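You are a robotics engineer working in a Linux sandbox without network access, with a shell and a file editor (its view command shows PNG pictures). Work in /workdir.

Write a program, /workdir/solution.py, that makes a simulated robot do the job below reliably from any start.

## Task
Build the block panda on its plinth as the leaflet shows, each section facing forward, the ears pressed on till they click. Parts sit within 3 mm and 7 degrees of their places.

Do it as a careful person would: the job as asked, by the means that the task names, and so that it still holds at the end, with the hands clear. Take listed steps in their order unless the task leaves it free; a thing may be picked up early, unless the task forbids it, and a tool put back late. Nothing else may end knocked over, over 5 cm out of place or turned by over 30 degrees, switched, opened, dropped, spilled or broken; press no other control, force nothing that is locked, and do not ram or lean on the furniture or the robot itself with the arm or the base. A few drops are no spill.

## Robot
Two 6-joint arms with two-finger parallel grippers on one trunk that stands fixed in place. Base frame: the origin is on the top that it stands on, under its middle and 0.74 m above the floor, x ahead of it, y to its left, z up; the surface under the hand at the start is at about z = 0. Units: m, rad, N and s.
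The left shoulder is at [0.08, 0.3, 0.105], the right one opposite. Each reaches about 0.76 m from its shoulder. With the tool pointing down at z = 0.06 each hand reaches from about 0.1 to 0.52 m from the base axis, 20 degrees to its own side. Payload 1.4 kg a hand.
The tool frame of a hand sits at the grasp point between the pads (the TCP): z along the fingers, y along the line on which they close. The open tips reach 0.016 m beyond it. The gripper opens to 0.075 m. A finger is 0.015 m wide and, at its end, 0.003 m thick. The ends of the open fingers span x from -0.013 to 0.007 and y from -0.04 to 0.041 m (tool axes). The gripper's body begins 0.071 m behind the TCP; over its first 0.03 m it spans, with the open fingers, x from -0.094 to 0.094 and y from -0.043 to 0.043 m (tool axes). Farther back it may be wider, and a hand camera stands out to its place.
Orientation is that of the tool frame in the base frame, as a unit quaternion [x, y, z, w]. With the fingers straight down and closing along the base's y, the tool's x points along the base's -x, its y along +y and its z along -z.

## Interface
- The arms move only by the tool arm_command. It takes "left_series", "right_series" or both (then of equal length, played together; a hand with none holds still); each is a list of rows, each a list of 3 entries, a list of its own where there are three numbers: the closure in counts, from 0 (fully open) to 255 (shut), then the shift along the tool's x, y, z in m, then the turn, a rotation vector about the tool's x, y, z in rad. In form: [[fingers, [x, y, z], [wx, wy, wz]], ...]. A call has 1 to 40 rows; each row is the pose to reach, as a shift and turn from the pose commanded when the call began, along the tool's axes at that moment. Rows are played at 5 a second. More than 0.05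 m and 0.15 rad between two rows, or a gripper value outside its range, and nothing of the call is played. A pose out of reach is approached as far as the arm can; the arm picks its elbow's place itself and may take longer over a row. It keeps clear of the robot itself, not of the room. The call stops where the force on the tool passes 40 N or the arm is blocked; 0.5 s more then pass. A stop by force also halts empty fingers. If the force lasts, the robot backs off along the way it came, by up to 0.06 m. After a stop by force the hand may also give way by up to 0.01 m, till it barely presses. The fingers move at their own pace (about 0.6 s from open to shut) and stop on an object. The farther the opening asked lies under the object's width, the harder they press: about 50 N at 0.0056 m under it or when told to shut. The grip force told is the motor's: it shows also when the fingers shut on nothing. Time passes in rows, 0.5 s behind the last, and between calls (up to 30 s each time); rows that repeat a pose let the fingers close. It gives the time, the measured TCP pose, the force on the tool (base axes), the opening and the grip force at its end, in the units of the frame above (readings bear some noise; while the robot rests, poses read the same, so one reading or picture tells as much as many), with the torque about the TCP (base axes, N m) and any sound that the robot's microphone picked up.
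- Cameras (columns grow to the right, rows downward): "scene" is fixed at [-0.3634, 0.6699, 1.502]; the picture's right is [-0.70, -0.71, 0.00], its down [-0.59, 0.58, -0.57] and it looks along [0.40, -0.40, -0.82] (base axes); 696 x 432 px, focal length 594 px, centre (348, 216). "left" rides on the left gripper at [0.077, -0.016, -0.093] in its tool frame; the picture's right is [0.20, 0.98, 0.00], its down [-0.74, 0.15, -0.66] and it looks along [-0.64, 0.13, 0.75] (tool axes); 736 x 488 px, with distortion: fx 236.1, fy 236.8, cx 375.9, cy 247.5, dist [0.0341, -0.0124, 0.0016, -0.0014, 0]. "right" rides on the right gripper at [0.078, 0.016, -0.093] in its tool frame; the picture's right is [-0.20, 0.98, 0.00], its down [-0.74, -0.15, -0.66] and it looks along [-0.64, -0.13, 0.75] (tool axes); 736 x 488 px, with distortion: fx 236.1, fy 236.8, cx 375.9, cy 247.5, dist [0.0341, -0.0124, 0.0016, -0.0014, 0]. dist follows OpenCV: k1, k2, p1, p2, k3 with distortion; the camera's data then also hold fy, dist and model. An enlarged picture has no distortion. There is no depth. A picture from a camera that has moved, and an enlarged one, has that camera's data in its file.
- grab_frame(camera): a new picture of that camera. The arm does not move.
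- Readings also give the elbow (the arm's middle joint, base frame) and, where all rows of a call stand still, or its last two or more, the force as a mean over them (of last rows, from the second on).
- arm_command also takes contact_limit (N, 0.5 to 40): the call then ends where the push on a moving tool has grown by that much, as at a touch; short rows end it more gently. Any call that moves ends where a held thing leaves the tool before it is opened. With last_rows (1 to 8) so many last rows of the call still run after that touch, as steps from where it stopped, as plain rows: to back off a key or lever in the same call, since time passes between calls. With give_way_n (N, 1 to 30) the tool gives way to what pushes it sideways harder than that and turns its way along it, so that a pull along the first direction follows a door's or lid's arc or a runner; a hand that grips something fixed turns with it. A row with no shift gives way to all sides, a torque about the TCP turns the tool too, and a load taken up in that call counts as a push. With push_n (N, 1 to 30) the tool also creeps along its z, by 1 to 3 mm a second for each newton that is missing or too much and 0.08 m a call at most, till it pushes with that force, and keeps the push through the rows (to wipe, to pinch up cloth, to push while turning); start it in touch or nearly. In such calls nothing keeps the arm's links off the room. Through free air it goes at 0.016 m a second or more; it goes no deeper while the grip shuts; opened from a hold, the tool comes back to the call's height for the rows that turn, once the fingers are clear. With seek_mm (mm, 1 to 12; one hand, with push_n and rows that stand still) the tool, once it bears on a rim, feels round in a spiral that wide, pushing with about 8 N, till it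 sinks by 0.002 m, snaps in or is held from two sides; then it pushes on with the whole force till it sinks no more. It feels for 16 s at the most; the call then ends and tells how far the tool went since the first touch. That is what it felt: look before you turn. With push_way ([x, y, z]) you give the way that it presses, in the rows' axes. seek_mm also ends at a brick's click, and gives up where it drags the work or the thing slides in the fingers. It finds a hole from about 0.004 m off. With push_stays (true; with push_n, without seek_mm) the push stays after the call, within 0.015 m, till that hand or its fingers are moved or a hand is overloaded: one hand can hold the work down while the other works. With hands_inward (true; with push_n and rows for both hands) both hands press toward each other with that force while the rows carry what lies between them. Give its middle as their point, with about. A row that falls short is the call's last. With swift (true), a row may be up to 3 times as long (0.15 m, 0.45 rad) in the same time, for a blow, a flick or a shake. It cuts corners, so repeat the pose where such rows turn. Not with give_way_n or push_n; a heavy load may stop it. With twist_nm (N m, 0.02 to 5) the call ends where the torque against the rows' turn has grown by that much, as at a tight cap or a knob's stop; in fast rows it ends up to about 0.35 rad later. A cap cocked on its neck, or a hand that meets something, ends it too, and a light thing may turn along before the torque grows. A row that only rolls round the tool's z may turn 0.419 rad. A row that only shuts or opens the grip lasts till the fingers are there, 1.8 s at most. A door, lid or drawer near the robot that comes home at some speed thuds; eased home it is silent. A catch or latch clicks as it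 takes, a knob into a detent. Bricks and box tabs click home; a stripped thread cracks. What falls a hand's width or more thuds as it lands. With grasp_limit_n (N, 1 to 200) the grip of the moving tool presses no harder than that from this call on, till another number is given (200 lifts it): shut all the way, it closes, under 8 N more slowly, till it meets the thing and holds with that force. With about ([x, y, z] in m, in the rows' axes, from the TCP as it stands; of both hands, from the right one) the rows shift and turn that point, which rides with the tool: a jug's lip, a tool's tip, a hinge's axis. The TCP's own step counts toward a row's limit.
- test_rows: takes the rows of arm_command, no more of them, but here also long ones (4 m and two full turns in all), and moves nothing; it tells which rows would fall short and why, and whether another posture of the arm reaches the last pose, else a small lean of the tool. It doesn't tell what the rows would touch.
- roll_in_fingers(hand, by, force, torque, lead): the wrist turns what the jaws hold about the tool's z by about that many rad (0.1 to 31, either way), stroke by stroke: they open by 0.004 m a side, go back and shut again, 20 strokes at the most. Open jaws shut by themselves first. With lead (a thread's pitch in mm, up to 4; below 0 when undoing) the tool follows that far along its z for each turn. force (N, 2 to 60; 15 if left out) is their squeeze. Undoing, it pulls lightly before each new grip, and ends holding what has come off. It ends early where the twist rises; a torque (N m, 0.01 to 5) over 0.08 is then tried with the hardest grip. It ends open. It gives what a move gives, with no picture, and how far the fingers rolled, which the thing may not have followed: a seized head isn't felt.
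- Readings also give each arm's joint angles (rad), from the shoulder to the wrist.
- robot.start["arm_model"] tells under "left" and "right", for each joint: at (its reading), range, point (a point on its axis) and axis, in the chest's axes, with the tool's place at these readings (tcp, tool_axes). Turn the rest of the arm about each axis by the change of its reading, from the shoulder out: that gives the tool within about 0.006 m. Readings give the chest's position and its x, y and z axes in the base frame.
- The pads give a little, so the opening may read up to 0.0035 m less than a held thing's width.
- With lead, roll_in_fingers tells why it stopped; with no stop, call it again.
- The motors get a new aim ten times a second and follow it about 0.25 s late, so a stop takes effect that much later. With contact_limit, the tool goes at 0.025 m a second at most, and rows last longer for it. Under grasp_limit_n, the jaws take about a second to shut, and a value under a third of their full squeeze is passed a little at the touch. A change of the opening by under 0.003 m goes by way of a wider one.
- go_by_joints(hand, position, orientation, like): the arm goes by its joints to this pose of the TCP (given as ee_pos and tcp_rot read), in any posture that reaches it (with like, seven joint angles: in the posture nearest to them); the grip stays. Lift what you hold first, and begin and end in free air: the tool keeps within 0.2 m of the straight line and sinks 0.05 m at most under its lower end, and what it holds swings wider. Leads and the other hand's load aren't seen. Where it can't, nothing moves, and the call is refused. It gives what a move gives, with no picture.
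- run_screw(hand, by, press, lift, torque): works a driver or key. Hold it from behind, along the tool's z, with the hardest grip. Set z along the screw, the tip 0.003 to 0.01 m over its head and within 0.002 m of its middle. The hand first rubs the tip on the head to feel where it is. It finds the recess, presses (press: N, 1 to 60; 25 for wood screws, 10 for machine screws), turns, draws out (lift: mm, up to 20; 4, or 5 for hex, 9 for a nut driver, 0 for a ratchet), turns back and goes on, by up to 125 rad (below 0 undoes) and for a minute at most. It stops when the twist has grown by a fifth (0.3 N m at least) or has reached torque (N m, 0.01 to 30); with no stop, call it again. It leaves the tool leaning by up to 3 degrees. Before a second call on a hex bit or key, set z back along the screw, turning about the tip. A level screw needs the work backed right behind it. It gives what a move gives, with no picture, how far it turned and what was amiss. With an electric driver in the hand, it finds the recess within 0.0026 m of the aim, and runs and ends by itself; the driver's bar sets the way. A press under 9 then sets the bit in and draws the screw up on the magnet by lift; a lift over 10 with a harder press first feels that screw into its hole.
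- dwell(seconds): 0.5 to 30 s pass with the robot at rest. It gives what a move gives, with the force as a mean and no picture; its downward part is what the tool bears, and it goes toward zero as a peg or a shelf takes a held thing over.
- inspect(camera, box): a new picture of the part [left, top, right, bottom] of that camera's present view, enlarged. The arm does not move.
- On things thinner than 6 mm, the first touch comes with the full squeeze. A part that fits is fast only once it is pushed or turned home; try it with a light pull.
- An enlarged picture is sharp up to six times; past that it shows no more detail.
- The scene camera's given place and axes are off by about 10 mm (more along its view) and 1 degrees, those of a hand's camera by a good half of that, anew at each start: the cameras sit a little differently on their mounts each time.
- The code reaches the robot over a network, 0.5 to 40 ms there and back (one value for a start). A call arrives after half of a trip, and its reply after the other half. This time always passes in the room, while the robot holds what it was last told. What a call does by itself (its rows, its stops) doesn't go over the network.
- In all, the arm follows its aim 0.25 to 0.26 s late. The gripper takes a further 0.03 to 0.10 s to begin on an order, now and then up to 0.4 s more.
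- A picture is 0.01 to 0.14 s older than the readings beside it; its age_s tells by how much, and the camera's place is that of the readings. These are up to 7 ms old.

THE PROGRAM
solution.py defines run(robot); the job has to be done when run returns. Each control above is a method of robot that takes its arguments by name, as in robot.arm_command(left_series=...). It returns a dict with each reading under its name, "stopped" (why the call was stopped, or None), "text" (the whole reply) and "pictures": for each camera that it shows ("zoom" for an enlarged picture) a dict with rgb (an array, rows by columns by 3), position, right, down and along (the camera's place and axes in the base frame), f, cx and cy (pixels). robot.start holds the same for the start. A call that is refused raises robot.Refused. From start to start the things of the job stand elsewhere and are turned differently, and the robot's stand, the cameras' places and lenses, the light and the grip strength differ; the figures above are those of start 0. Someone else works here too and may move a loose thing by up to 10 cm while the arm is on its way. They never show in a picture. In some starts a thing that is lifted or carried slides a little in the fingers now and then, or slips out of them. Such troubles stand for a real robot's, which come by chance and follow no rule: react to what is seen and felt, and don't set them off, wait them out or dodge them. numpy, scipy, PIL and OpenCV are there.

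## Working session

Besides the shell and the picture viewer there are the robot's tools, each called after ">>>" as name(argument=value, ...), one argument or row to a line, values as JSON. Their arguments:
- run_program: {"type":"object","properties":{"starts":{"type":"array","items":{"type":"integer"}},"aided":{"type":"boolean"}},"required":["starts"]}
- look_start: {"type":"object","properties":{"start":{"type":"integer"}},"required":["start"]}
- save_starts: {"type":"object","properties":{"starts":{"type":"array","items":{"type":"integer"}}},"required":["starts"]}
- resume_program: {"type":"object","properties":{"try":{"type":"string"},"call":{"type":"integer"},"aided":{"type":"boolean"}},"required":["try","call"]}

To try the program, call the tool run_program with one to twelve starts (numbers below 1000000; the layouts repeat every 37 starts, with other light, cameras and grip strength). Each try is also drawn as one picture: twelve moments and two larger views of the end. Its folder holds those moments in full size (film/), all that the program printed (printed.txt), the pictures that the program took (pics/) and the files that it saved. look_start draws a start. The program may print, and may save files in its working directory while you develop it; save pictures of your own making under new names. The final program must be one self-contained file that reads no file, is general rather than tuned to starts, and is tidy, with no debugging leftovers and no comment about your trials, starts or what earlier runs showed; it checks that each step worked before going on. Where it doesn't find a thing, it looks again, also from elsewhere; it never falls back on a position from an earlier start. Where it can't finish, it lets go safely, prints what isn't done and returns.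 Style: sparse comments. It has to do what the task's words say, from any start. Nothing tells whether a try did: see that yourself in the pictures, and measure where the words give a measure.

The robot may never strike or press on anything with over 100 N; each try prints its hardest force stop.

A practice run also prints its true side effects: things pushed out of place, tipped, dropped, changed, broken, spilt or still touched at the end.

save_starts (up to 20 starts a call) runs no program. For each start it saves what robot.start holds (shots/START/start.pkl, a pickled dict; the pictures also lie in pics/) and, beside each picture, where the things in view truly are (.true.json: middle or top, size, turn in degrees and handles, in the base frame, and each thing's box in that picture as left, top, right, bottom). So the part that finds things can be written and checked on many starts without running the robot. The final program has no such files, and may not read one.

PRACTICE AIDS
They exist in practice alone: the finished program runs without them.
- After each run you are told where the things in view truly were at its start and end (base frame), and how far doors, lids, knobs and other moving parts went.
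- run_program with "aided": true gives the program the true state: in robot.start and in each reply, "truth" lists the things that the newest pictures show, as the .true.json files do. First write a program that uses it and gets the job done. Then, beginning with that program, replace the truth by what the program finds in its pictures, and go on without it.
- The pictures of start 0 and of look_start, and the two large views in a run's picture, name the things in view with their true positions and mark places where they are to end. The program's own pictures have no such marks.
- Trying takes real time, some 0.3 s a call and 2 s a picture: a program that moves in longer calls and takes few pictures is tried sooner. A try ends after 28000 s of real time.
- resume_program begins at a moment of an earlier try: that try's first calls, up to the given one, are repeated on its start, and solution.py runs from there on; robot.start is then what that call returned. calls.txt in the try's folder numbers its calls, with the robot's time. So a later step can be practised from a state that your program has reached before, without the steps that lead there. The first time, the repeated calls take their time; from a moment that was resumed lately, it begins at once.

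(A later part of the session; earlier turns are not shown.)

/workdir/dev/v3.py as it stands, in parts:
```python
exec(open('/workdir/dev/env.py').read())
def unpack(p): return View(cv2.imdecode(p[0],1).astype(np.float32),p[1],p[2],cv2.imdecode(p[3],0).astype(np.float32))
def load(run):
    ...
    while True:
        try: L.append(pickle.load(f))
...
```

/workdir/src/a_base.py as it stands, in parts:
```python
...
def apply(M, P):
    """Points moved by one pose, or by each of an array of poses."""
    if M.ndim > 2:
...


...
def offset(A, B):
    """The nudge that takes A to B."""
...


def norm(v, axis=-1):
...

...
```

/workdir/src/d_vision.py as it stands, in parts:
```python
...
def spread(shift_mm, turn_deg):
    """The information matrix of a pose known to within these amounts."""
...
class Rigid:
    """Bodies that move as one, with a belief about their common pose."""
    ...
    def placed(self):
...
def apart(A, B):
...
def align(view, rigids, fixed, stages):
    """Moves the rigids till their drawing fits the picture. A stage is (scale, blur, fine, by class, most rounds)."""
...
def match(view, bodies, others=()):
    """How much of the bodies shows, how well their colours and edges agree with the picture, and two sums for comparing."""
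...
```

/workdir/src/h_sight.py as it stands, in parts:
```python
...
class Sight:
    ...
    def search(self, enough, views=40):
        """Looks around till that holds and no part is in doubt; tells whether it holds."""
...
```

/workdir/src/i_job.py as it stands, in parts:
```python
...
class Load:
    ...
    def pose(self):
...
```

View /workdir/m.png

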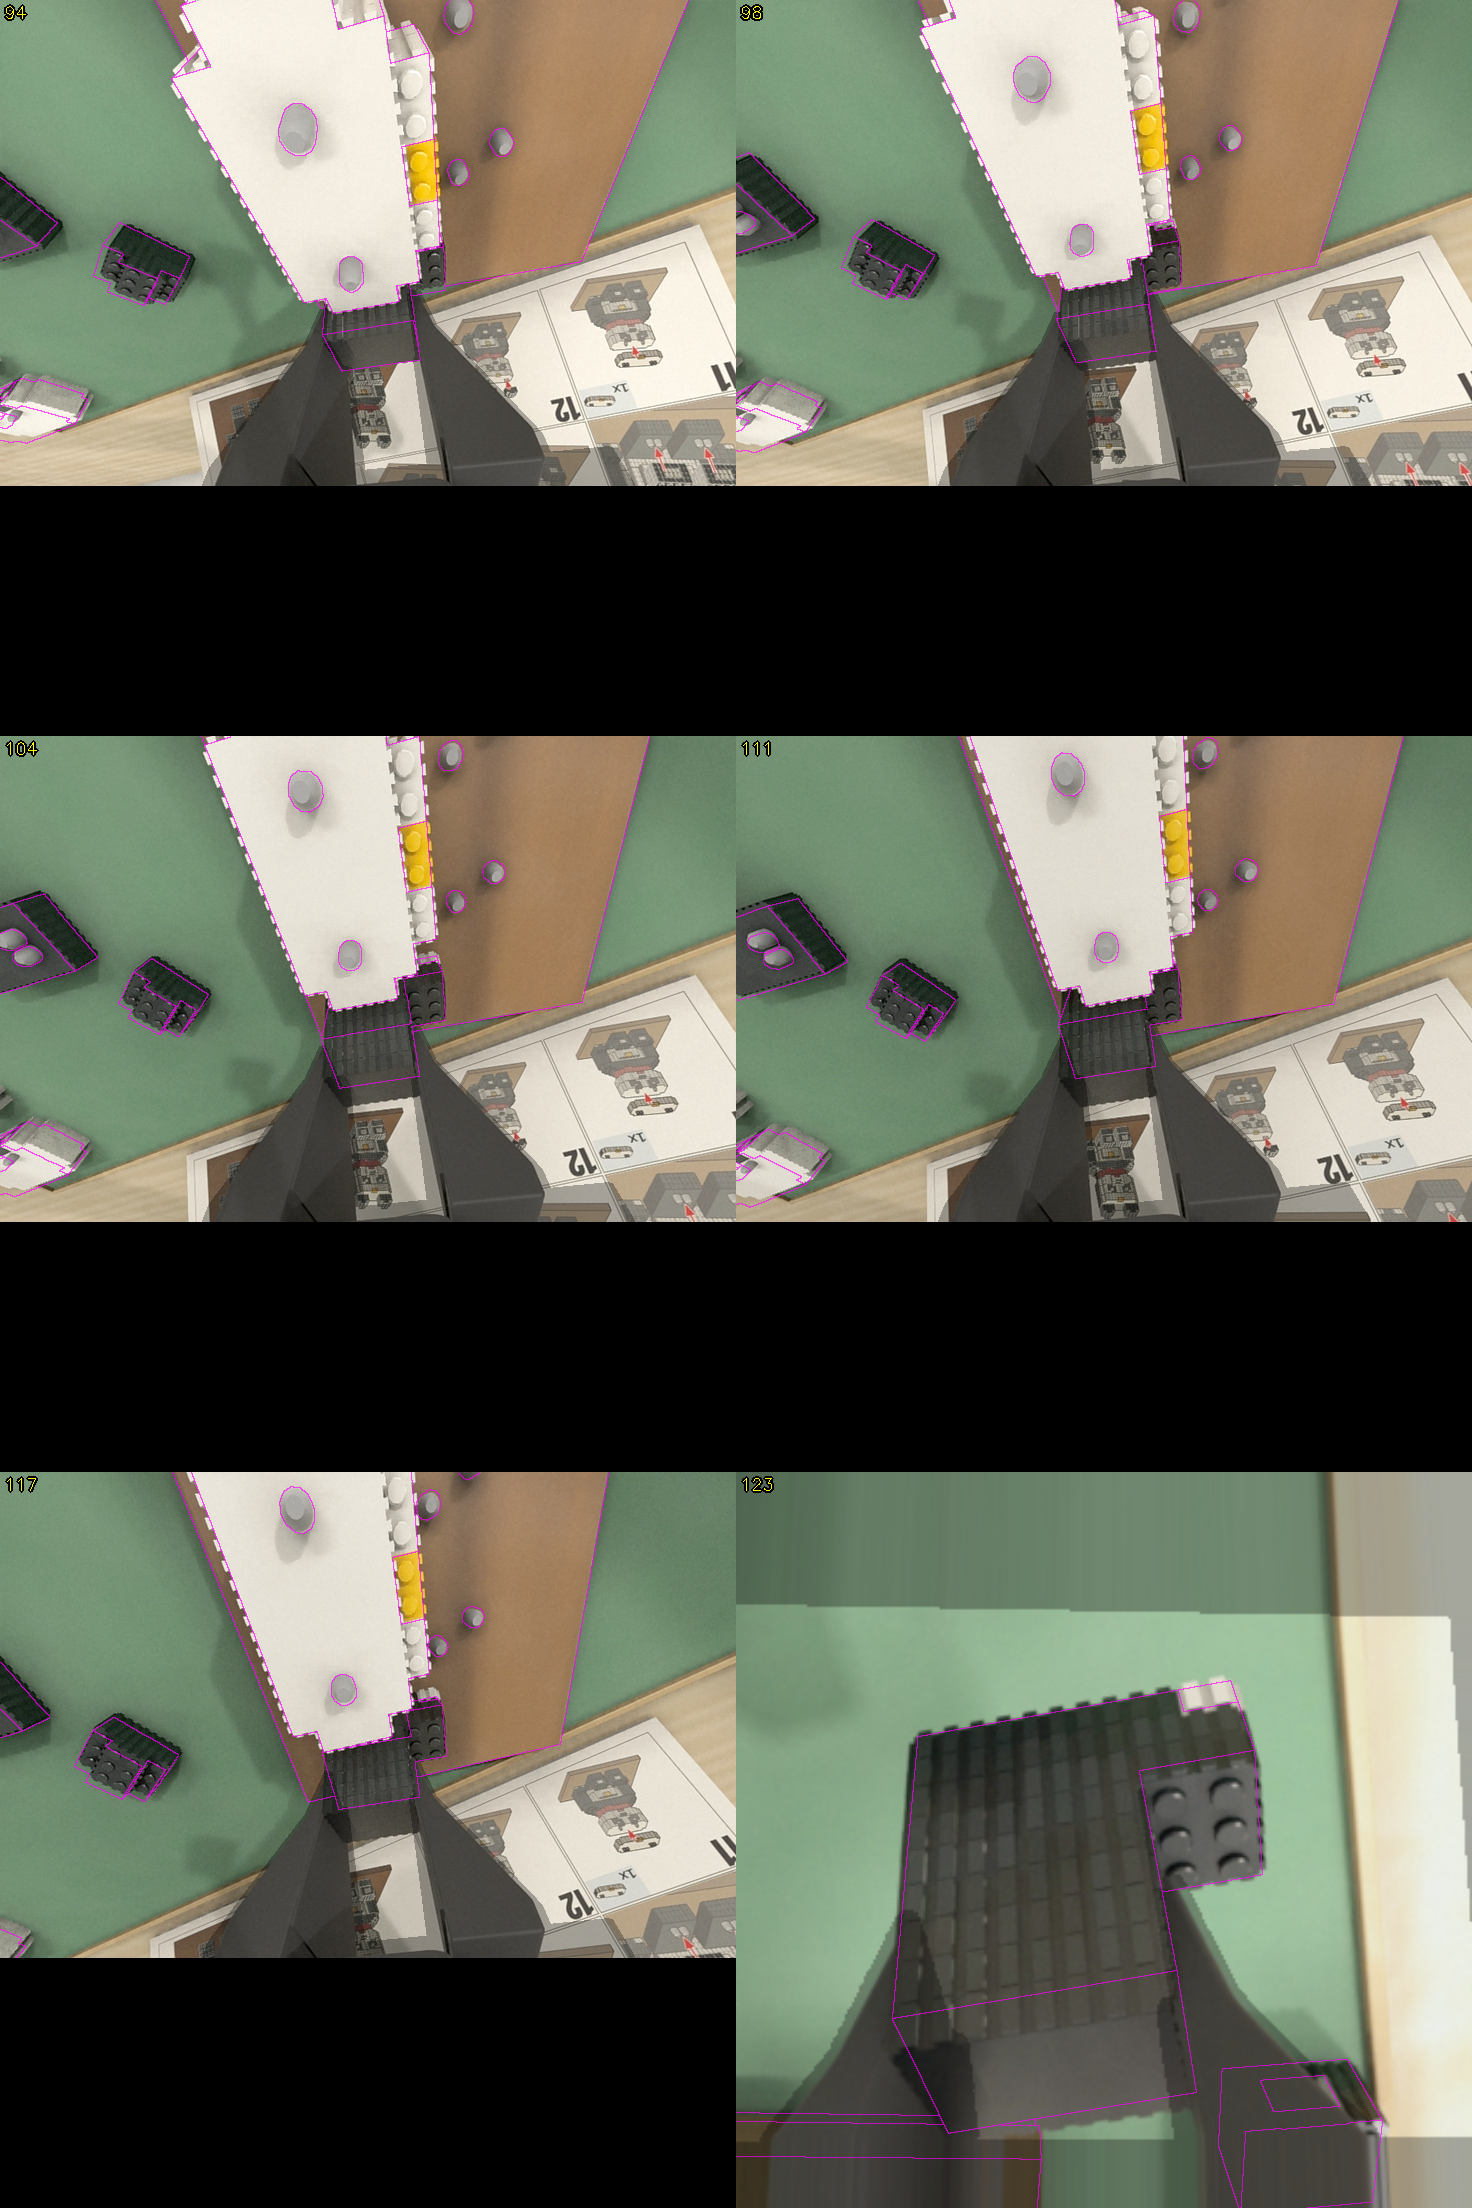

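```bash
cd /workdir; cat > dev/t17.py <<'E'
exec(open('/workdir/dev/v3.py').read())
import re
for r in sys.argv[1:]:
    L=load(r);lines=open(f'/workdir/runs/{r}/detail.txt').read().split('\n');anchor=None;last=None
    for i,s in enumerate(lines):
        m=re.match(r'\s+refit (\d+) \S+ (\w+)',s)
        if m and m[2]!='plinth': prev=last;last=L[int(m[1])];ln=int(m[1])
        if s.startswith(' grip'): anchor=inv(last[1][2])@last[5];kind=last[2][0][0]
        if s.startswith('STATE'): anchor=None
        if s.startswith(' see') and anchor is not None:
            # skip after release
            gap=[float(g[1]) for l in lines[max(0,i-8):i] if (g:=re.search(r'gap ([\d.]+)',l))][-1]
            if 'g0' not in dir() or g0[0] is not anchor: g0=(anchor,gap)
            if gap>g0[1]+3: continue
            v=unpack(last[1]);others=[(SHAPES[k],M) for k,M in last[2][1:]];A=v.pose@anchor
            part=Rigid(A,[(SHAPES[kind],HERE)],spread(3,4));align(v,[part],others,MIDDLE+FINE)
            a=match(v,[(SHAPES[kind],A)],others);b=match(v,[(SHAPES[kind],last[5])],others);c=match(v,part.placed(),others)
            def D(M): 
                d=offset(A,M);return '%.1fmm %.1fdeg'%(norm(apply(M,SHAPES[kind].corners)-apply(A,SHAPES[kind].corners)).max()/MM,norm(d[3:])/DEG)
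            if apart(A,last[5])>1.2*MM or apart(A,part.pose)>1.5*MM: print(r,ln,kind,'seen %.2f'%a.seen,'| run',D(last[5]),'gain %.0f edges %.2f>%.2f'%(a.misfit-b.misfit,a.edges,b.edges),'| new',D(part.pose),'gain %.0f %.2f'%(a.misfit-c.misfit,c.edges),flush=True)
E
(python dev/t17.py 021_start15 021_start14 021_start3 020_start5 > /tmp/a.txt 2>&1 &  python dev/t17.py 021_start6 021_start10 021_start17 020_start8 > /tmp/b.txt 2>&1; wait); cat /tmp/a.txt /tmp/b.txt
```

```text
021_start15 62 hip seen 0.97 | run 11.4mm 3.8deg gain 16119 edges -0.09>0.28 | new 12.8mm 10.3deg gain 5478 0.07
021_start15 64 hip seen 0.97 | run 11.4mm 3.8deg gain 15454 edges -0.07>0.29 | new 13.8mm 11.3deg gain 5349 0.10
021_start15 66 hip seen 0.97 | run 11.4mm 3.8deg gain 15467 edges -0.08>0.27 | new 16.2mm 12.6deg gain 2735 -0.00
021_start15 74 belly seen 0.96 | run 9.8mm 3.3deg gain 17102 edges -0.06>0.25 | new 11.9mm 9.6deg gain 4501 0.01
021_start15 77 belly seen 0.96 | run 9.8mm 3.3deg gain 15745 edges -0.04>0.26 | new 13.0mm 9.5deg gain 4510 0.05
021_start15 80 belly seen 0.96 | run 9.9mm 3.3deg gain 14203 edges -0.04>0.25 | new 12.6mm 11.4deg gain 3462 0.03
021_start15 87 arm seen 0.76 | run 21.9mm 7.5deg gain 6799 edges -0.11>0.35 | new 7.6mm 3.4deg gain 1661 0.02
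021_start15 89 arm seen 0.56 | run 21.4mm 5.5deg gain 2784 edges -0.00>0.28 | new 6.2mm 3.7deg gain 1476 0.09
021_start15 92 arm seen 0.60 | run 20.2mm 4.4deg gain 3497 edges 0.05>0.30 | new 7.1mm 4.4deg gain 1628 0.11
021_start15 94 arm seen 0.52 | run 19.1mm 3.4deg gain 1603 edges 0.07>0.26 | new 7.4mm 3.7deg gain 926 0.11
021_start15 96 arm seen 0.64 | run 20.3mm 5.0deg gain 1806 edges 0.06>0.25 | new 4.7mm 0.3deg gain 1270 0.13
021_start15 99 arm seen 0.70 | run 23.4mm 10.7deg gain 1649 edges 0.03>0.19 | new 5.0mm 3.6deg gain 377 0.09
021_start15 102 arm seen 0.73 | run 28.1mm 12.3deg gain 2081 edges -0.01>0.21 | new 5.7mm 5.9deg gain 368 0.05
021_start15 104 arm seen 0.74 | run 29.0mm 12.0deg gain 2241 edges -0.03>0.22 | new 6.2mm 7.3deg gain 478 0.05
021_start15 107 arm seen 0.70 | run 28.7mm 11.7deg gain 2180 edges -0.02>0.25 | new 6.8mm 3.0deg gain 2318 0.10
021_start15 109 arm seen 0.73 | run 33.0mm 16.4deg gain 1814 edges -0.05>0.23 | new 8.5mm 10.6deg gain 822 0.04
021_start15 111 arm seen 0.72 | run 34.5mm 18.0deg gain 1422 edges -0.02>0.26 | new 9.3mm 9.0deg gain 631 0.04
021_start15 113 arm seen 0.72 | run 35.8mm 19.7deg gain 1488 edges -0.02>0.24 | new 11.5mm 10.6deg gain 516 0.03
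021_start15 115 arm seen 0.71 | run 36.7mm 20.8deg gain 1541 edges -0.04>0.24 | new 8.4mm 3.1deg gain 1985 0.10
021_start15 117 arm seen 0.70 | run 37.6mm 22.2deg gain 1539 edges -0.02>0.24 | new 6.9mm 2.3deg gain 2312 0.14
021_start15 131 arm seen 0.71 | run 25.6mm 8.4deg gain 10792 edges -0.45>0.40 | new 4.6mm 2.5deg gain 2438 -0.14
021_start15 133 arm seen 0.71 | run 25.8mm 8.8deg gain 7405 edges -0.31>0.44 | new 4.8mm 5.0deg gain 1710 -0.16
021_start15 135 arm seen 0.70 | run 25.8mm 8.9deg gain 5748 edges -0.16>0.35 | new 5.1mm 6.0deg gain 1336 -0.07
021_start15 137 arm seen 0.69 | run 25.8mm 8.8deg gain 6219 edges -0.18>0.36 | new 5.5mm 5.3deg gain 1098 -0.12
021_start15 139 arm seen 0.71 | run 25.8mm 8.8deg gain 7044 edges -0.13>0.44 | new 5.3mm 4.6deg gain 1130 -0.07
021_start15 141 arm seen 0.67 | run 25.5mm 8.1deg gain 4327 edges -0.18>0.33 | new 4.8mm 4.5deg gain 1409 -0.06
021_start15 143 arm seen 0.71 | run 25.6mm 8.7deg gain 6985 edges -0.13>0.42 | new 5.4mm 6.5deg gain 1318 -0.04
021_start15 145 arm seen 0.67 | run 25.1mm 6.7deg gain 3510 edges -0.18>0.20 | new 5.1mm 3.7deg gain 1442 -0.09
021_start15 148 arm seen 0.70 | run 25.9mm 8.7deg gain 7463 edges -0.32>0.41 | new 4.5mm 2.0deg gain 2001 -0.11
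021_start15 150 arm seen 0.70 | run 25.9mm 8.9deg gain 5960 edges -0.14>0.38 | new 4.7mm 6.1deg gain 1401 -0.05
021_start15 152 arm seen 0.70 | run 25.8mm 8.8deg gain 6044 edges -0.17>0.33 | new 4.5mm 5.4deg gain 1057 -0.11
021_start15 154 arm seen 0.70 | run 25.8mm 8.8deg gain 6084 edges -0.18>0.33 | new 5.1mm 6.2deg gain 1077 -0.12
021_start15 156 arm seen 0.66 | run 25.1mm 6.4deg gain 2892 edges -0.20>0.16 | new 5.1mm 3.8deg gain 1214 -0.13
021_start15 159 arm seen 0.71 | run 25.8mm 8.7deg gain 8823 edges -0.34>0.39 | new 4.8mm 4.8deg gain 2009 -0.14
021_start15 161 arm seen 0.71 | run 25.5mm 7.7deg gain 4282 edges -0.10>0.33 | new 4.5mm 5.2deg gain 1400 -0.01
021_start15 163 arm seen 0.71 | run 25.5mm 8.6deg gain 6666 edges -0.19>0.43 | new 5.2mm 5.4deg gain 1086 -0.11
021_start15 165 arm seen 0.71 | run 25.5mm 8.6deg gain 7372 edges -0.24>0.42 | new 5.2mm 5.7deg gain 1571 -0.12
021_start15 167 arm seen 0.68 | run 25.5mm 8.1deg gain 5298 edges -0.12>0.37 | new 5.1mm 3.2deg gain 1232 -0.05
021_start15 169 arm seen 0.70 | run 25.1mm 6.6deg gain 3813 edges -0.09>0.29 | new 5.2mm 3.3deg gain 1191 -0.02
021_start15 172 arm seen 0.70 | run 25.8mm 8.6deg gain 7968 edges -0.30>0.42 | new 4.5mm 4.2deg gain 1858 -0.13
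021_start15 174 arm seen 0.71 | run 25.8mm 8.8deg gain 6709 edges -0.11>0.43 | new 5.3mm 6.8deg gain 996 -0.05
021_start15 176 arm seen 0.71 | run 25.7mm 8.8deg gain 6587 edges -0.10>0.42 | new 5.4mm 6.6deg gain 1064 -0.04
021_start15 178 arm seen 0.67 | run 25.7mm 8.4deg gain 4519 edges -0.18>0.34 | new 4.6mm 5.0deg gain 1571 -0.06
021_start15 180 arm seen 0.71 | run 25.8mm 8.8deg gain 6823 edges -0.11>0.41 | new 5.7mm 5.4deg gain 1169 -0.05
021_start15 182 arm seen 0.61 | run 25.7mm 8.3deg gain 4715 edges -0.01>0.43 | new 9.4mm 4.8deg gain 1898 0.08
021_start15 189 arm seen 0.77 | run 24.2mm 8.3deg gain 8424 edges -0.32>0.37 | new 14.2mm 4.6deg gain 2648 -0.04
021_start15 191 arm seen 0.77 | run 24.4mm 8.5deg gain 6993 edges -0.51>0.36 | new 9.1mm 3.2deg gain 3942 0.02
021_start15 193 arm seen 0.71 | run 24.2mm 8.3deg gain 3696 edges -0.14>0.34 | new 7.3mm 10.8deg gain 2286 0.19
021_start15 200 leg seen 0.95 | run 7.5mm 2.3deg gain 10279 edges -0.17>0.40 | new 6.6mm 1.7deg gain 9959 0.38
021_start15 202 leg seen 0.95 | run 7.6mm 2.4deg gain 8402 edges -0.17>0.35 | new 6.7mm 2.0deg gain 7943 0.32
021_start15 204 leg seen 0.95 | run 7.7mm 2.5deg gain 9941 edges -0.18>0.40 | new 7.4mm 2.3deg gain 9755 0.39
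021_start15 212 leg seen 0.89 | run 9.3mm 3.2deg gain 5338 edges -0.13>0.36 | new 6.5mm 4.8deg gain 527 -0.06
021_start15 214 leg seen 0.81 | run 9.4mm 3.4deg gain 2915 edges 0.03>0.33 | new 5.5mm 6.1deg gain 728 0.10
021_start15 216 leg seen 0.82 | run 9.4mm 3.5deg gain 2952 edges 0.00>0.29 | new 6.3mm 6.8deg gain 771 0.08
021_start15 218 leg seen 0.79 | run 9.4mm 3.3deg gain 2934 edges 0.01>0.27 | new 5.4mm 6.3deg gain 653 0.07
021_start15 220 leg seen 0.77 | run 9.4mm 3.3deg gain 3074 edges 0.02>0.30 | new 5.7mm 6.8deg gain 709 0.09
021_start15 222 leg seen 0.73 | run 9.4mm 3.5deg gain 2715 edges 0.03>0.31 | new 5.0mm 6.4deg gain 563 0.09
021_start15 224 leg seen 0.80 | run 9.3mm 3.4deg gain 2778 edges 0.03>0.29 | new 5.2mm 5.9deg gain 682 0.10
021_start15 226 leg seen 0.85 | run 9.3mm 3.0deg gain 3785 edges -0.02>0.33 | new 5.6mm 6.3deg gain 632 0.05
021_start15 228 leg seen 0.81 | run 9.3mm 3.2deg gain 3422 edges 0.02>0.33 | new 5.7mm 7.1deg gain 745 0.09
021_start15 230 leg seen 0.69 | run 9.4mm 3.2deg gain 1782 edges 0.09>0.28 | new 6.9mm 6.3deg gain 386 0.12
021_start15 237 foot seen 0.81 | run 14.2mm 5.4deg gain 6951 edges -0.12>0.42 | new 5.8mm 4.5deg gain 802 -0.04
021_start15 239 foot seen 0.80 | run 14.3mm 5.4deg gain 6473 edges -0.11>0.41 | new 8.7mm 7.6deg gain 495 -0.07
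021_start15 241 foot seen 0.80 | run 14.4mm 5.5deg gain 6147 edges -0.12>0.41 | new 5.7mm 3.0deg gain 455 -0.04
021_start15 248 foot seen 0.74 | run 15.1mm 4.8deg gain 2863 edges -0.02>0.24 | new 1.8mm 2.2deg gain 120 -0.00
021_start15 250 foot seen 0.74 | run 15.2mm 4.9deg gain 2237 edges -0.00>0.22 | new 4.5mm 2.3deg gain -78 -0.00
021_start15 252 foot seen 0.74 | run 14.8mm 4.4deg gain 2590 edges -0.02>0.25 | new 4.4mm 4.2deg gain 252 -0.01
021_start15 260 shoulder seen 1.00 | run 12.9mm 3.7deg gain 16703 edges -0.10>0.25 | new 5.4mm 2.1deg gain 2952 -0.04
021_start15 262 shoulder seen 1.00 | run 12.9mm 3.7deg gain 16399 edges -0.12>0.26 | new 14.1mm 6.7deg gain 4861 -0.00
021_start15 264 shoulder seen 1.00 | run 13.0mm 3.9deg gain 16598 edges -0.11>0.28 | new 14.8mm 7.3deg gain 5743 0.03
021_start15 271 scarf seen 0.91 | run 20.7mm 7.4deg gain 28786 edges -0.30>0.36 | new 15.1mm 7.7deg gain 1477 -0.23
021_start15 273 scarf seen 0.91 | run 20.4mm 7.2deg gain 30915 edges -0.31>0.34 | new 11.4mm 3.6deg gain 1557 -0.21
021_start15 275 scarf seen 0.91 | run 20.5mm 7.3deg gain 28808 edges -0.28>0.36 | new 13.2mm 5.4deg gain 1180 -0.20
021_start15 277 scarf seen 0.91 | run 20.3mm 7.2deg gain 28674 edges -0.28>0.35 | new 18.1mm 7.1deg gain 1406 -0.22
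021_start15 284 snout seen 0.98 | run 10.8mm 3.6deg gain 16221 edges -0.04>0.24 | new 6.3mm 1.0deg gain 5360 0.02
021_start15 286 snout seen 0.98 | run 10.8mm 3.6deg gain 17090 edges -0.05>0.24 | new 6.4mm 1.7deg gain 5229 0.01
021_start15 288 snout seen 0.98 | run 10.8mm 3.7deg gain 15567 edges -0.06>0.25 | new 8.1mm 5.3deg gain 1524 -0.02
021_start15 295 eyes seen 0.96 | run 17.1mm 5.4deg gain 21397 edges -0.15>0.30 | new 9.3mm 9.1deg gain 334 -0.16
021_start15 297 eyes seen 0.96 | run 17.1mm 5.4deg gain 21016 edges -0.15>0.31 | new 10.2mm 9.2deg gain 317 -0.16
021_start15 299 eyes seen 0.96 | run 17.1mm 5.4deg gain 20375 edges -0.13>0.32 | new 9.6mm 10.2deg gain -202 -0.14
021_start15 306 head seen 0.94 | run 28.9mm 10.3deg gain 22898 edges -0.10>0.25 | new 6.8mm 2.1deg gain 1688 -0.08
021_start15 309 head seen 0.94 | run 28.8mm 10.2deg gain 19342 edges -0.10>0.24 | new 7.6mm 5.9deg gain 1872 -0.07
021_start15 312 head seen 0.94 | run 28.8mm 10.1deg gain 18952 edges -0.12>0.23 | new 6.2mm 3.8deg gain 1811 -0.08
021_start15 320 ear seen 0.73 | run 47.0mm 179.7deg gain 5655 edges -0.16>0.31 | new 2.9mm 2.2deg gain -38 -0.15
021_start15 323 ear seen 0.73 | run 46.9mm 179.7deg gain 5198 edges -0.15>0.29 | new 2.4mm 1.8deg gain 225 -0.12
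021_start15 328 ear seen 0.90 | run 7.4mm 3.1deg gain 5986 edges -0.15>0.30 | new 7.2mm 4.3deg gain 3558 0.09
021_start15 330 ear seen 0.89 | run 7.2mm 2.6deg gain 6050 edges -0.26>0.27 | new 6.9mm 1.9deg gain 6062 0.27
021_start14 90 hip seen 0.93 | run 89.6mm 177.7deg gain 17225 edges -0.13>0.26 | new 7.3mm 3.1deg gain 3338 -0.06
021_start14 92 hip seen 0.93 | run 89.6mm 177.8deg gain 17595 edges -0.16>0.27 | new 7.8mm 3.2deg gain 3526 -0.10
021_start14 94 hip seen 0.93 | run 89.6mm 177.8deg gain 17079 edges -0.14>0.26 | new 6.6mm 5.8deg gain 1642 -0.14
021_start14 101 belly seen 0.97 | run 9.5mm 3.3deg gain 23473 edges -0.08>0.35 | new 15.0mm 10.4deg gain 3644 -0.00
021_start14 103 belly seen 0.97 | run 9.4mm 3.2deg gain 23636 edges -0.10>0.36 | new 13.5mm 10.3deg gain 4008 -0.00
021_start14 105 belly seen 0.97 | run 9.4mm 3.2deg gain 22191 edges -0.10>0.36 | new 14.9mm 10.3deg gain 4169 -0.00
021_start14 115 arm seen 0.78 | run 23.2mm 8.2deg gain 13808 edges -0.09>0.42 | new 6.6mm 0.5deg gain 775 -0.07
021_start14 117 arm seen 0.78 | run 23.1mm 8.0deg gain 11647 edges -0.06>0.41 | new 4.9mm 6.0deg gain 16 -0.07
021_start14 119 arm seen 0.78 | run 23.1mm 7.9deg gain 12510 edges -0.04>0.43 | new 11.2mm 8.5deg gain 83 -0.06
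021_start14 121 arm seen 0.78 | run 22.9mm 7.5deg gain 12748 edges -0.09>0.39 | new 5.5mm 6.5deg gain 844 -0.03
021_start14 128 arm seen 0.75 | run 24.6mm 9.2deg gain 14445 edges -0.09>0.52 | new 11.3mm 5.9deg gain 414 -0.12
021_start14 130 arm seen 0.75 | run 24.6mm 9.1deg gain 14904 edges -0.10>0.50 | new 16.2mm 7.5deg gain 183 -0.16
021_start14 132 arm seen 0.75 | run 24.6mm 8.6deg gain 13992 edges -0.12>0.40 | new 7.5mm 4.6deg gain 487 -0.13
021_start14 139 leg seen 0.89 | run 9.9mm 3.5deg gain 10025 edges -0.18>0.51 | new 9.7mm 3.2deg gain 10060 0.51
021_start14 141 leg seen 0.89 | run 10.0mm 3.6deg gain 8668 edges -0.16>0.48 | new 9.7mm 3.3deg gain 8633 0.48
021_start14 143 leg seen 0.89 | run 10.0mm 3.6deg gain 9691 edges -0.20>0.50 | new 9.3mm 2.9deg gain 9656 0.50
021_start14 162 leg seen 0.91 | run 11.6mm 3.7deg gain 8456 edges -0.14>0.39 | new 9.0mm 6.2deg gain 395 -0.17
021_start14 164 leg seen 0.89 | run 11.8mm 3.6deg gain 8059 edges -0.16>0.39 | new 11.6mm 7.7deg gain 485 -0.17
021_start14 166 leg seen 0.89 | run 11.8mm 3.7deg gain 9322 edges -0.12>0.42 | new 6.0mm 3.5deg gain 743 -0.05
021_start14 173 foot seen 0.77 | run 14.9mm 4.8deg gain 5652 edges -0.12>0.45 | new 7.0mm 1.6deg gain 758 -0.02
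021_start14 175 foot seen 0.76 | run 14.9mm 4.8deg gain 4932 edges -0.14>0.42 | new 7.1mm 7.9deg gain 506 -0.06
021_start14 177 foot seen 0.76 | run 14.8mm 4.6deg gain 4634 edges -0.12>0.40 | new 9.3mm 9.7deg gain 592 -0.07
021_start14 185 foot seen 0.75 | run 15.2mm 6.0deg gain 5599 edges -0.04>0.56 | new 6.1mm 9.0deg gain 148 -0.01
021_start14 187 foot seen 0.76 | run 15.2mm 6.0deg gain 5472 edges -0.08>0.53 | new 9.2mm 6.9deg gain 1451 0.12
021_start14 189 foot seen 0.76 | run 15.2mm 5.9deg gain 4958 edges 0.03>0.49 | new 7.1mm 2.7deg gain 346 0.03
021_start14 197 shoulder seen 0.99 | run 15.2mm 3.6deg gain 19144 edges -0.17>0.28 | new 15.0mm 8.4deg gain 3543 -0.12
021_start14 199 shoulder seen 0.98 | run 15.5mm 3.6deg gain 19896 edges -0.16>0.30 | new 17.8mm 9.6deg gain 5005 -0.09
021_start14 201 shoulder seen 0.98 | run 15.4mm 3.6deg gain 17790 edges -0.16>0.30 | new 12.5mm 7.7deg gain 2465 -0.13
021_start14 203 shoulder seen 0.98 | run 15.6mm 3.7deg gain 17904 edges -0.15>0.29 | new 17.7mm 9.6deg gain 4608 -0.10
021_start14 215 scarf seen 0.94 | run 12.4mm 3.9deg gain 16600 edges -0.10>0.33 | new 7.1mm 4.0deg gain 4250 0.03
021_start14 217 scarf seen 0.94 | run 12.4mm 3.9deg gain 17017 edges -0.09>0.33 | new 6.8mm 4.2deg gain 3806 0.01
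021_start14 219 scarf seen 0.94 | run 12.4mm 4.0deg gain 14804 edges -0.09>0.30 | new 7.0mm 3.7deg gain 3909 0.03
021_start14 232 snout seen 0.97 | run 13.1mm 4.0deg gain 17966 edges -0.08>0.24 | new 5.2mm 5.2deg gain 2541 -0.02
021_start14 234 snout seen 0.97 | run 13.0mm 3.9deg gain 17881 edges -0.08>0.24 | new 5.3mm 4.2deg gain 1596 -0.04
021_start14 236 snout seen 0.97 | run 13.0mm 3.9deg gain 15922 edges -0.06>0.23 | new 5.6mm 4.7deg gain 1740 -0.03
021_start14 248 eyes seen 0.97 | run 13.9mm 4.6deg gain 21825 edges 0.03>0.38 | new 6.0mm 3.1deg gain 3374 0.09
021_start14 250 eyes seen 0.97 | run 14.0mm 4.6deg gain 21247 edges 0.03>0.38 | new 5.9mm 3.1deg gain 3337 0.09
021_start14 252 eyes seen 0.97 | run 14.2mm 4.7deg gain 18477 edges 0.04>0.38 | new 5.8mm 3.0deg gain 3006 0.09
021_start14 276 head seen 0.96 | run 17.2mm 6.6deg gain 32364 edges -0.11>0.30 | new 18.7mm 10.6deg gain 5508 -0.02
021_start14 278 head seen 0.96 | run 17.2mm 6.6deg gain 35666 edges -0.12>0.29 | new 18.8mm 10.7deg gain 4856 -0.04
021_start14 280 head seen 0.96 | run 17.3mm 6.7deg gain 30566 edges -0.12>0.26 | new 18.3mm 10.7deg gain 4616 -0.05
021_start14 288 ear seen 0.80 | run 12.9mm 3.8deg gain 9072 edges -0.34>0.29 | new 12.4mm 3.4deg gain 8766 0.26
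021_start14 290 ear seen 0.80 | run 13.0mm 4.0deg gain 7358 edges -0.27>0.30 | new 12.3mm 3.1deg gain 7092 0.27
021_start14 292 ear seen 0.80 | run 13.0mm 4.4deg gain 7578 edges -0.30>0.27 | new 12.3mm 3.1deg gain 7605 0.27
021_start14 298 ear seen 0.75 | run 49.2mm 177.2deg gain 8811 edges -0.24>0.46 | new 7.5mm 4.8deg gain -516 -0.36
021_start14 300 ear seen 0.75 | run 49.0mm 177.2deg gain 8300 edges -0.25>0.40 | new 7.4mm 6.9deg gain -187 -0.29
021_start3 90 hip seen 0.94 | run 16.0mm 5.3deg gain 17264 edges -0.15>0.26 | new 8.5mm 9.8deg gain 1699 -0.09
< truncated lines 135-319 >
...g gain 3548 edges -0.03>0.48 | new 5.2mm 3.3deg gain 860 0.04
021_start10 204 shoulder seen 0.99 | run 13.8mm 4.2deg gain 18880 edges -0.21>0.31 | new 8.1mm 3.8deg gain 3958 -0.09
021_start10 206 shoulder seen 0.99 | run 13.8mm 4.1deg gain 22107 edges -0.24>0.32 | new 12.2mm 7.1deg gain 7868 -0.03
021_start10 208 shoulder seen 0.99 | run 13.8mm 4.2deg gain 19061 edges -0.21>0.31 | new 10.4mm 5.8deg gain 5213 -0.05
021_start10 210 shoulder seen 0.99 | run 13.7mm 4.1deg gain 18998 edges -0.21>0.32 | new 11.0mm 6.3deg gain 5702 -0.04
021_start10 212 shoulder seen 0.99 | run 13.7mm 4.1deg gain 22065 edges -0.23>0.32 | new 10.4mm 6.6deg gain 6985 -0.05
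021_start10 214 shoulder seen 0.99 | run 13.9mm 4.2deg gain 18727 edges -0.21>0.31 | new 7.3mm 4.2deg gain 6047 -0.04
021_start10 221 scarf seen 0.93 | run 10.7mm 3.5deg gain 15950 edges -0.11>0.35 | new 9.6mm 10.9deg gain 1408 -0.04
021_start10 223 scarf seen 0.93 | run 10.7mm 3.4deg gain 17653 edges -0.13>0.33 | new 11.7mm 10.4deg gain 2045 -0.05
021_start10 225 scarf seen 0.93 | run 10.5mm 3.3deg gain 15784 edges -0.12>0.32 | new 10.0mm 8.0deg gain 1399 -0.07
021_start10 232 snout seen 0.98 | run 15.2mm 5.1deg gain 23963 edges -0.18>0.32 | new 17.8mm 14.9deg gain 3670 -0.10
021_start10 234 snout seen 0.98 | run 15.2mm 5.1deg gain 24647 edges -0.16>0.32 | new 19.3mm 17.9deg gain 3169 -0.07
021_start10 236 snout seen 0.98 | run 15.2mm 5.1deg gain 24252 edges -0.17>0.32 | new 19.2mm 18.3deg gain 3257 -0.08
021_start10 238 snout seen 0.98 | run 15.2mm 5.1deg gain 25743 edges -0.17>0.31 | new 21.7mm 16.4deg gain 3429 -0.07
021_start10 264 eyes seen 0.97 | run 16.6mm 5.5deg gain 18260 edges -0.09>0.29 | new 9.1mm 3.2deg gain 992 -0.07
021_start10 266 eyes seen 0.97 | run 16.6mm 5.5deg gain 18372 edges -0.09>0.28 | new 8.9mm 2.8deg gain 1435 -0.06
021_start10 268 eyes seen 0.97 | run 16.7mm 5.6deg gain 17286 edges -0.09>0.26 | new 11.3mm 4.0deg gain 1931 -0.06
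021_start10 284 head seen 0.94 | run 20.2mm 2.3deg gain 16837 edges -0.10>0.27 | new 15.6mm 7.4deg gain -142 -0.11
021_start10 286 head seen 0.91 | run 20.2mm 2.3deg gain 16121 edges -0.06>0.27 | new 21.5mm 12.2deg gain -594 -0.08
021_start10 288 head seen 0.91 | run 20.1mm 2.2deg gain 13990 edges -0.07>0.26 | new 18.6mm 8.2deg gain -537 -0.08
021_start10 299 ear seen 0.89 | run 47.3mm 179.4deg gain 8210 edges -0.19>0.35 | new 7.2mm 9.5deg gain 428 -0.19
021_start10 302 ear seen 0.89 | run 47.6mm 179.4deg gain 7754 edges -0.17>0.29 | new 8.8mm 6.2deg gain 920 -0.18
021_start10 308 ear seen 0.78 | run 47.0mm 179.2deg gain 9711 edges -0.42>0.38 | new 7.0mm 5.4deg gain 1309 -0.21
021_start10 310 ear seen 0.77 | run 46.8mm 179.2deg gain 8510 edges -0.42>0.36 | new 6.8mm 5.9deg gain 1295 -0.22
021_start17 66 hip seen 0.96 | run 89.1mm 177.9deg gain 21121 edges -0.07>0.36 | new 11.5mm 7.1deg gain 5101 0.04
021_start17 68 hip seen 0.96 | run 89.0mm 177.9deg gain 20816 edges -0.04>0.41 | new 11.1mm 10.1deg gain 3040 0.06
021_start17 70 hip seen 0.96 | run 89.0mm 177.9deg gain 18276 edges -0.02>0.37 | new 10.3mm 7.6deg gain 1163 0.01
021_start17 77 belly seen 0.97 | run 11.6mm 4.0deg gain 17769 edges -0.03>0.33 | new 11.3mm 7.6deg gain 4205 0.06
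021_start17 79 belly seen 0.97 | run 11.6mm 4.0deg gain 16777 edges -0.03>0.31 | new 10.6mm 7.0deg gain 3684 0.04
021_start17 81 belly seen 0.97 | run 11.6mm 4.0deg gain 16192 edges -0.03>0.31 | new 7.9mm 5.2deg gain 2219 0.01
021_start17 83 belly seen 0.97 | run 11.6mm 4.0deg gain 15699 edges -0.03>0.31 | new 9.9mm 6.6deg gain 2751 0.03
021_start17 85 belly seen 0.97 | run 11.7mm 4.1deg gain 16723 edges -0.03>0.30 | new 6.9mm 4.4deg gain 2812 0.03
021_start17 97 belly seen 0.98 | run 9.9mm 3.4deg gain 20019 edges 0.01>0.34 | new 9.7mm 10.7deg gain 4045 0.10
021_start17 99 belly seen 0.98 | run 10.0mm 3.4deg gain 20510 edges 0.02>0.35 | new 8.0mm 9.2deg gain 2300 0.07
021_start17 101 belly seen 0.97 | run 10.0mm 3.5deg gain 18025 edges 0.03>0.35 | new 7.9mm 5.5deg gain 1124 0.04
021_start17 111 arm seen 0.90 | run 12.0mm 3.9deg gain 12286 edges -0.09>0.47 | new 9.1mm 6.5deg gain 1477 -0.01
021_start17 113 arm seen 0.90 | run 12.2mm 4.3deg gain 12964 edges -0.14>0.46 | new 5.9mm 5.2deg gain 2526 -0.04
021_start17 115 arm seen 0.90 | run 12.2mm 4.4deg gain 12343 edges -0.13>0.49 | new 7.1mm 6.7deg gain 2359 -0.03
021_start17 117 arm seen 0.90 | run 12.2mm 4.2deg gain 11560 edges -0.14>0.45 | new 5.2mm 5.8deg gain 1328 -0.07
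021_start17 119 arm seen 0.90 | run 12.2mm 4.4deg gain 13209 edges -0.14>0.48 | new 7.0mm 6.1deg gain 2578 -0.03
021_start17 121 arm seen 0.90 | run 12.2mm 4.3deg gain 11492 edges -0.13>0.47 | new 5.4mm 6.0deg gain 1175 -0.08
021_start17 123 arm seen 0.90 | run 12.2mm 4.4deg gain 12645 edges -0.14>0.48 | new 5.8mm 4.7deg gain 2333 -0.04
021_start17 125 arm seen 0.90 | run 12.2mm 4.4deg gain 12612 edges -0.13>0.48 | new 6.6mm 6.4deg gain 2432 -0.03
021_start17 127 arm seen 0.90 | run 12.1mm 4.3deg gain 11783 edges -0.14>0.46 | new 6.4mm 6.9deg gain 1518 -0.08
021_start17 129 arm seen 0.90 | run 12.2mm 4.5deg gain 13149 edges -0.13>0.47 | new 7.5mm 6.6deg gain 2364 -0.04
021_start17 131 arm seen 0.90 | run 12.1mm 4.2deg gain 11314 edges -0.12>0.45 | new 5.1mm 4.1deg gain 1257 -0.05
021_start17 138 arm seen 0.91 | run 8.9mm 2.9deg gain 10702 edges -0.15>0.47 | new 8.8mm 2.7deg gain 10753 0.47
021_start17 140 arm seen 0.91 | run 9.0mm 3.2deg gain 8324 edges -0.10>0.40 | new 8.7mm 3.0deg gain 8170 0.39
021_start17 142 arm seen 0.92 | run 9.2mm 3.4deg gain 8009 edges -0.11>0.39 | new 9.0mm 3.3deg gain 8129 0.40
021_start17 149 leg seen 0.93 | run 7.0mm 2.7deg gain 7358 edges -0.27>0.31 | new 6.9mm 2.6deg gain 7417 0.31
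021_start17 151 leg seen 0.73 | run 6.7mm 2.5deg gain 2959 edges 0.08>0.32 | new 6.0mm 2.6deg gain 1636 0.20
021_start17 153 leg seen 0.66 | run 7.0mm 2.7deg gain 3236 edges 0.06>0.36 | new 8.0mm 4.4deg gain 3057 0.34
021_start17 155 leg seen 0.71 | run 7.0mm 2.8deg gain 3618 edges 0.05>0.37 | new 4.8mm 3.5deg gain 2005 0.24
021_start17 157 leg seen 0.43 | run 7.1mm 3.0deg gain 1744 edges 0.18>0.38 | new 6.8mm 5.9deg gain 1258 0.32
021_start17 165 leg seen 0.90 | run 26.0mm 11.3deg gain 13209 edges -0.39>0.38 | new 7.2mm 3.0deg gain 1109 -0.33
021_start17 167 leg seen 0.88 | run 25.5mm 10.7deg gain 8375 edges -0.19>0.43 | new 8.4mm 7.1deg gain 271 -0.11
021_start17 169 leg seen 0.65 | run 26.1mm 11.6deg gain 4631 edges -0.01>0.42 | new 9.8mm 4.2deg gain 591 0.03
021_start17 176 foot seen 0.86 | run 9.7mm 3.9deg gain 7666 edges -0.18>0.44 | new 5.6mm 6.3deg gain 2032 -0.02
021_start17 178 foot seen 0.86 | run 9.6mm 3.8deg gain 7881 edges -0.09>0.51 | new 4.2mm 4.8deg gain -35 -0.08
021_start17 180 foot seen 0.86 | run 9.6mm 3.8deg gain 7728 edges -0.15>0.48 | new 4.4mm 4.9deg gain 1327 -0.03
021_start17 190 foot seen 0.85 | run 11.1mm 4.4deg gain 8991 edges -0.16>0.47 | new 5.7mm 5.8deg gain 1867 -0.03
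021_start17 192 foot seen 0.84 | run 11.1mm 4.4deg gain 8426 edges -0.15>0.49 | new 5.7mm 5.5deg gain 1382 -0.03
021_start17 194 foot seen 0.68 | run 11.0mm 4.3deg gain 5384 edges -0.05>0.50 | new 4.0mm 1.8deg gain 793 0.01
021_start17 201 shoulder seen 1.00 | run 11.7mm 3.7deg gain 21710 edges -0.12>0.30 | new 12.9mm 5.8deg gain 8843 0.05
021_start17 203 shoulder seen 1.00 | run 11.6mm 3.7deg gain 19288 edges -0.11>0.31 | new 13.1mm 5.8deg gain 6591 0.03
021_start17 205 shoulder seen 1.00 | run 11.6mm 3.7deg gain 18566 edges -0.12>0.33 | new 12.8mm 5.7deg gain 6798 0.05
021_start17 207 shoulder seen 1.00 | run 11.6mm 3.6deg gain 18844 edges -0.07>0.34 | new 12.8mm 5.6deg gain 4578 0.01
021_start17 214 scarf seen 0.98 | run 7.9mm 2.8deg gain 17304 edges -0.12>0.37 | new 7.9mm 2.8deg gain 17283 0.37
021_start17 216 scarf seen 0.98 | run 7.9mm 2.8deg gain 16582 edges -0.13>0.37 | new 7.9mm 2.8deg gain 16566 0.37
021_start17 218 scarf seen 0.98 | run 7.9mm 2.8deg gain 15627 edges -0.11>0.35 | new 7.9mm 2.8deg gain 15657 0.35
021_start17 231 snout seen 0.97 | run 15.6mm 5.1deg gain 25986 edges -0.08>0.38 | new 10.4mm 5.1deg gain 1406 -0.05
021_start17 233 snout seen 0.97 | run 15.6mm 5.0deg gain 26963 edges -0.05>0.41 | new 6.4mm 3.0deg gain 1368 -0.02
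021_start17 235 snout seen 0.97 | run 15.5mm 5.0deg gain 26461 edges -0.04>0.38 | new 9.1mm 4.2deg gain 929 -0.02
021_start17 245 eyes seen 0.99 | run 8.8mm 2.9deg gain 23145 edges -0.13>0.30 | new 9.3mm 4.2deg gain 10498 0.07
021_start17 247 eyes seen 0.99 | run 8.7mm 2.8deg gain 24104 edges -0.12>0.31 | new 9.3mm 4.3deg gain 10833 0.07
021_start17 249 eyes seen 0.99 | run 8.6mm 2.8deg gain 23685 edges -0.12>0.31 | new 9.3mm 4.2deg gain 10673 0.07
021_start17 251 eyes seen 0.99 | run 8.8mm 2.9deg gain 21181 edges -0.11>0.29 | new 9.3mm 4.3deg gain 10100 0.09
021_start17 259 head seen 0.99 | run 7.9mm 2.5deg gain 19921 edges -0.13>0.25 | new 8.3mm 3.8deg gain 8715 0.04
021_start17 261 head seen 0.99 | run 7.9mm 2.4deg gain 19592 edges -0.13>0.26 | new 8.3mm 3.7deg gain 8675 0.04
021_start17 264 head seen 1.00 | run 7.9mm 2.4deg gain 17270 edges -0.12>0.23 | new 8.1mm 3.5deg gain 7942 0.05
021_start17 271 ear seen 0.82 | run 49.8mm 178.2deg gain 13933 edges -0.21>0.45 | new 5.1mm 2.5deg gain 1377 -0.07
021_start17 273 ear seen 0.82 | run 49.8mm 178.2deg gain 11656 edges -0.15>0.41 | new 6.8mm 7.2deg gain 3005 -0.01
021_start17 291 ear seen 0.82 | run 12.4mm 5.0deg gain 8774 edges -0.28>0.37 | new 6.7mm 7.9deg gain 1702 -0.11
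021_start17 293 ear seen 0.82 | run 12.3mm 4.6deg gain 8477 edges -0.27>0.34 | new 8.0mm 1.7deg gain 3063 -0.12
021_start17 295 ear seen 0.82 | run 12.3mm 4.6deg gain 8198 edges -0.27>0.35 | new 7.1mm 1.3deg gain 3100 -0.06
021_start17 297 ear seen 0.81 | run 12.3mm 4.6deg gain 8235 edges -0.29>0.33 | new 8.2mm 1.4deg gain 3106 -0.18
020_start8 64 hip seen 0.95 | run 89.2mm 178.4deg gain 15539 edges -0.05>0.34 | new 11.5mm 9.8deg gain 1016 -0.02
020_start8 66 hip seen 0.95 | run 89.1mm 178.4deg gain 14424 edges -0.05>0.32 | new 12.3mm 9.7deg gain 419 -0.03
020_start8 68 hip seen 0.94 | run 89.2mm 178.3deg gain 13686 edges -0.07>0.31 | new 12.7mm 9.6deg gain 502 -0.04
020_start8 75 belly seen 0.95 | run 11.1mm 3.5deg gain 16581 edges -0.02>0.32 | new 5.3mm 3.9deg gain 3347 0.05
020_start8 77 belly seen 0.95 | run 11.1mm 3.5deg gain 17264 edges -0.02>0.34 | new 8.9mm 5.6deg gain 4469 0.07
020_start8 79 belly seen 0.95 | run 11.2mm 3.5deg gain 15939 edges -0.03>0.31 | new 7.6mm 7.9deg gain 1786 0.02
020_start8 86 arm seen 0.70 | run 26.1mm 9.6deg gain 12982 edges -0.12>0.37 | new 8.8mm 5.3deg gain 2171 0.03
020_start8 88 arm seen 0.67 | run 26.7mm 10.1deg gain 12249 edges -0.11>0.42 | new 5.9mm 3.4deg gain 1909 0.02
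020_start8 90 arm seen 0.67 | run 26.8mm 10.2deg gain 12891 edges -0.09>0.44 | new 5.0mm 2.9deg gain 1854 0.04
020_start8 92 arm seen 0.67 | run 26.4mm 9.9deg gain 11280 edges -0.06>0.42 | new 9.5mm 6.6deg gain 1252 0.02
020_start8 107 arm seen 0.74 | run 27.6mm 10.9deg gain 10670 edges -0.17>0.52 | new 9.9mm 7.1deg gain 382 -0.13
020_start8 109 arm seen 0.46 | run 27.6mm 10.9deg gain 4261 edges -0.03>0.43 | new 6.4mm 2.1deg gain 567 0.03
020_start8 111 arm seen 0.44 | run 27.6mm 10.9deg gain 4146 edges -0.05>0.42 | new 6.8mm 2.9deg gain 633 0.01
020_start8 113 arm seen 0.22 | run 27.6mm 10.9deg gain 2130 edges -0.07>0.38 | new 5.9mm 3.2deg gain 319 -0.05
020_start8 123 leg seen 0.90 | run 7.4mm 2.5deg gain 11530 edges -0.17>0.50 | new 7.0mm 2.1deg gain 11301 0.48
020_start8 125 leg seen 0.89 | run 7.5mm 2.6deg gain 9915 edges -0.13>0.46 | new 7.0mm 2.0deg gain 9672 0.44
020_start8 127 leg seen 0.89 | run 7.5mm 2.6deg gain 11526 edges -0.18>0.47 | new 7.4mm 2.4deg gain 11416 0.46
020_start8 134 leg seen 0.89 | run 16.1mm 6.0deg gain 13864 edges -0.11>0.45 | new 9.9mm 5.2deg gain 89 -0.13
020_start8 136 leg seen 0.89 | run 16.4mm 6.3deg gain 11894 edges -0.14>0.45 | new 6.4mm 6.3deg gain 937 -0.12
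020_start8 138 leg seen 0.89 | run 16.5mm 6.4deg gain 12762 edges -0.16>0.49 | new 5.8mm 7.4deg gain 1663 -0.09
020_start8 145 foot seen 0.75 | run 20.4mm 7.0deg gain 5235 edges -0.08>0.54 | new 5.0mm 6.2deg gain 1037 0.08
020_start8 147 foot seen 0.74 | run 20.4mm 7.0deg gain 5814 edges -0.08>0.54 | new 6.5mm 2.7deg gain 477 -0.01
020_start8 149 foot seen 0.74 | run 20.5mm 7.1deg gain 5508 edges -0.10>0.50 | new 5.3mm 1.5deg gain 388 -0.02
020_start8 151 foot seen 0.74 | run 20.2mm 6.7deg gain 6148 edges -0.10>0.52 | new 7.5mm 7.0deg gain 170 -0.09
020_start8 158 foot seen 0.75 | run 19.5mm 7.6deg gain 8169 edges -0.06>0.51 | new 2.1mm 2.1deg gain -241 -0.08
020_start8 160 foot seen 0.74 | run 21.5mm 9.6deg gain 3191 edges -0.15>0.22 | new 6.4mm 6.4deg gain 1134 -0.04
020_start8 162 foot seen 0.74 | run 22.2mm 7.4deg gain 5912 edges -0.16>0.50 | new 5.3mm 5.2deg gain 959 -0.08
020_start8 169 shoulder seen 0.98 | run 138.1mm 178.5deg gain 21100 edges -0.13>0.33 | new 11.4mm 2.8deg gain 3232 -0.08
020_start8 171 shoulder seen 0.98 | run 138.1mm 178.6deg gain 19615 edges -0.12>0.31 | new 16.6mm 9.1deg gain 3356 -0.07
020_start8 173 shoulder seen 0.98 | run 137.9mm 178.7deg gain 16912 edges -0.12>0.27 | new 19.4mm 10.8deg gain 2288 -0.08
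020_start8 175 shoulder seen 0.98 | run 138.0mm 178.7deg gain 20742 edges -0.12>0.32 | new 17.0mm 9.7deg gain 4452 -0.06
020_start8 188 scarf seen 1.01 | run 8.1mm 2.3deg gain 14624 edges -0.10>0.34 | new 7.7mm 2.1deg gain 15444 0.36
020_start8 190 scarf seen 1.01 | run 7.9mm 2.3deg gain 16253 edges -0.13>0.37 | new 7.7mm 2.1deg gain 16620 0.38
020_start8 192 scarf seen 1.01 | run 7.8mm 2.2deg gain 16038 edges -0.12>0.35 | new 7.7mm 2.1deg gain 16201 0.35
020_start8 194 scarf seen 1.01 | run 7.9mm 2.2deg gain 16117 edges -0.12>0.35 | new 7.7mm 2.0deg gain 16270 0.36
020_start8 201 snout seen 0.89 | run 13.9mm 4.2deg gain 18322 edges -0.04>0.36 | new 10.0mm 3.9deg gain 6626 0.13
020_start8 203 snout seen 0.89 | run 13.8mm 4.2deg gain 18043 edges -0.04>0.35 | new 9.8mm 3.6deg gain 6958 0.13
020_start8 205 snout seen 0.89 | run 13.8mm 4.2deg gain 17432 edges -0.05>0.35 | new 5.7mm 5.2deg gain 4520 0.06
020_start8 212 eyes seen 0.96 | run 11.1mm 3.3deg gain 20536 edges -0.07>0.34 | new 11.7mm 7.2deg gain 5549 0.06
020_start8 214 eyes seen 0.96 | run 11.2mm 3.4deg gain 20274 edges -0.05>0.35 | new 6.8mm 5.2deg gain 4169 0.05
020_start8 216 eyes seen 0.96 | run 11.2mm 3.4deg gain 17564 edges -0.03>0.35 | new 8.6mm 3.8deg gain 1293 -0.01
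020_start8 223 head seen 0.95 | run 11.6mm 3.5deg gain 15556 edges -0.07>0.31 | new 14.2mm 6.0deg gain 6347 0.10
020_start8 225 head seen 0.95 | run 11.6mm 3.5deg gain 16752 edges -0.08>0.32 | new 13.5mm 5.7deg gain 6881 0.09
020_start8 227 head seen 0.95 | run 11.6mm 3.5deg gain 16360 edges -0.07>0.29 | new 12.0mm 7.1deg gain 2241 -0.02
020_start8 234 ear seen 0.69 | run 46.2mm 178.2deg gain 5997 edges -0.23>0.15 | new 12.3mm 4.8deg gain 5134 0.06
020_start8 236 ear seen 0.68 | run 46.1mm 178.2deg gain 5646 edges -0.27>0.15 | new 13.4mm 4.1deg gain 5262 0.10
```

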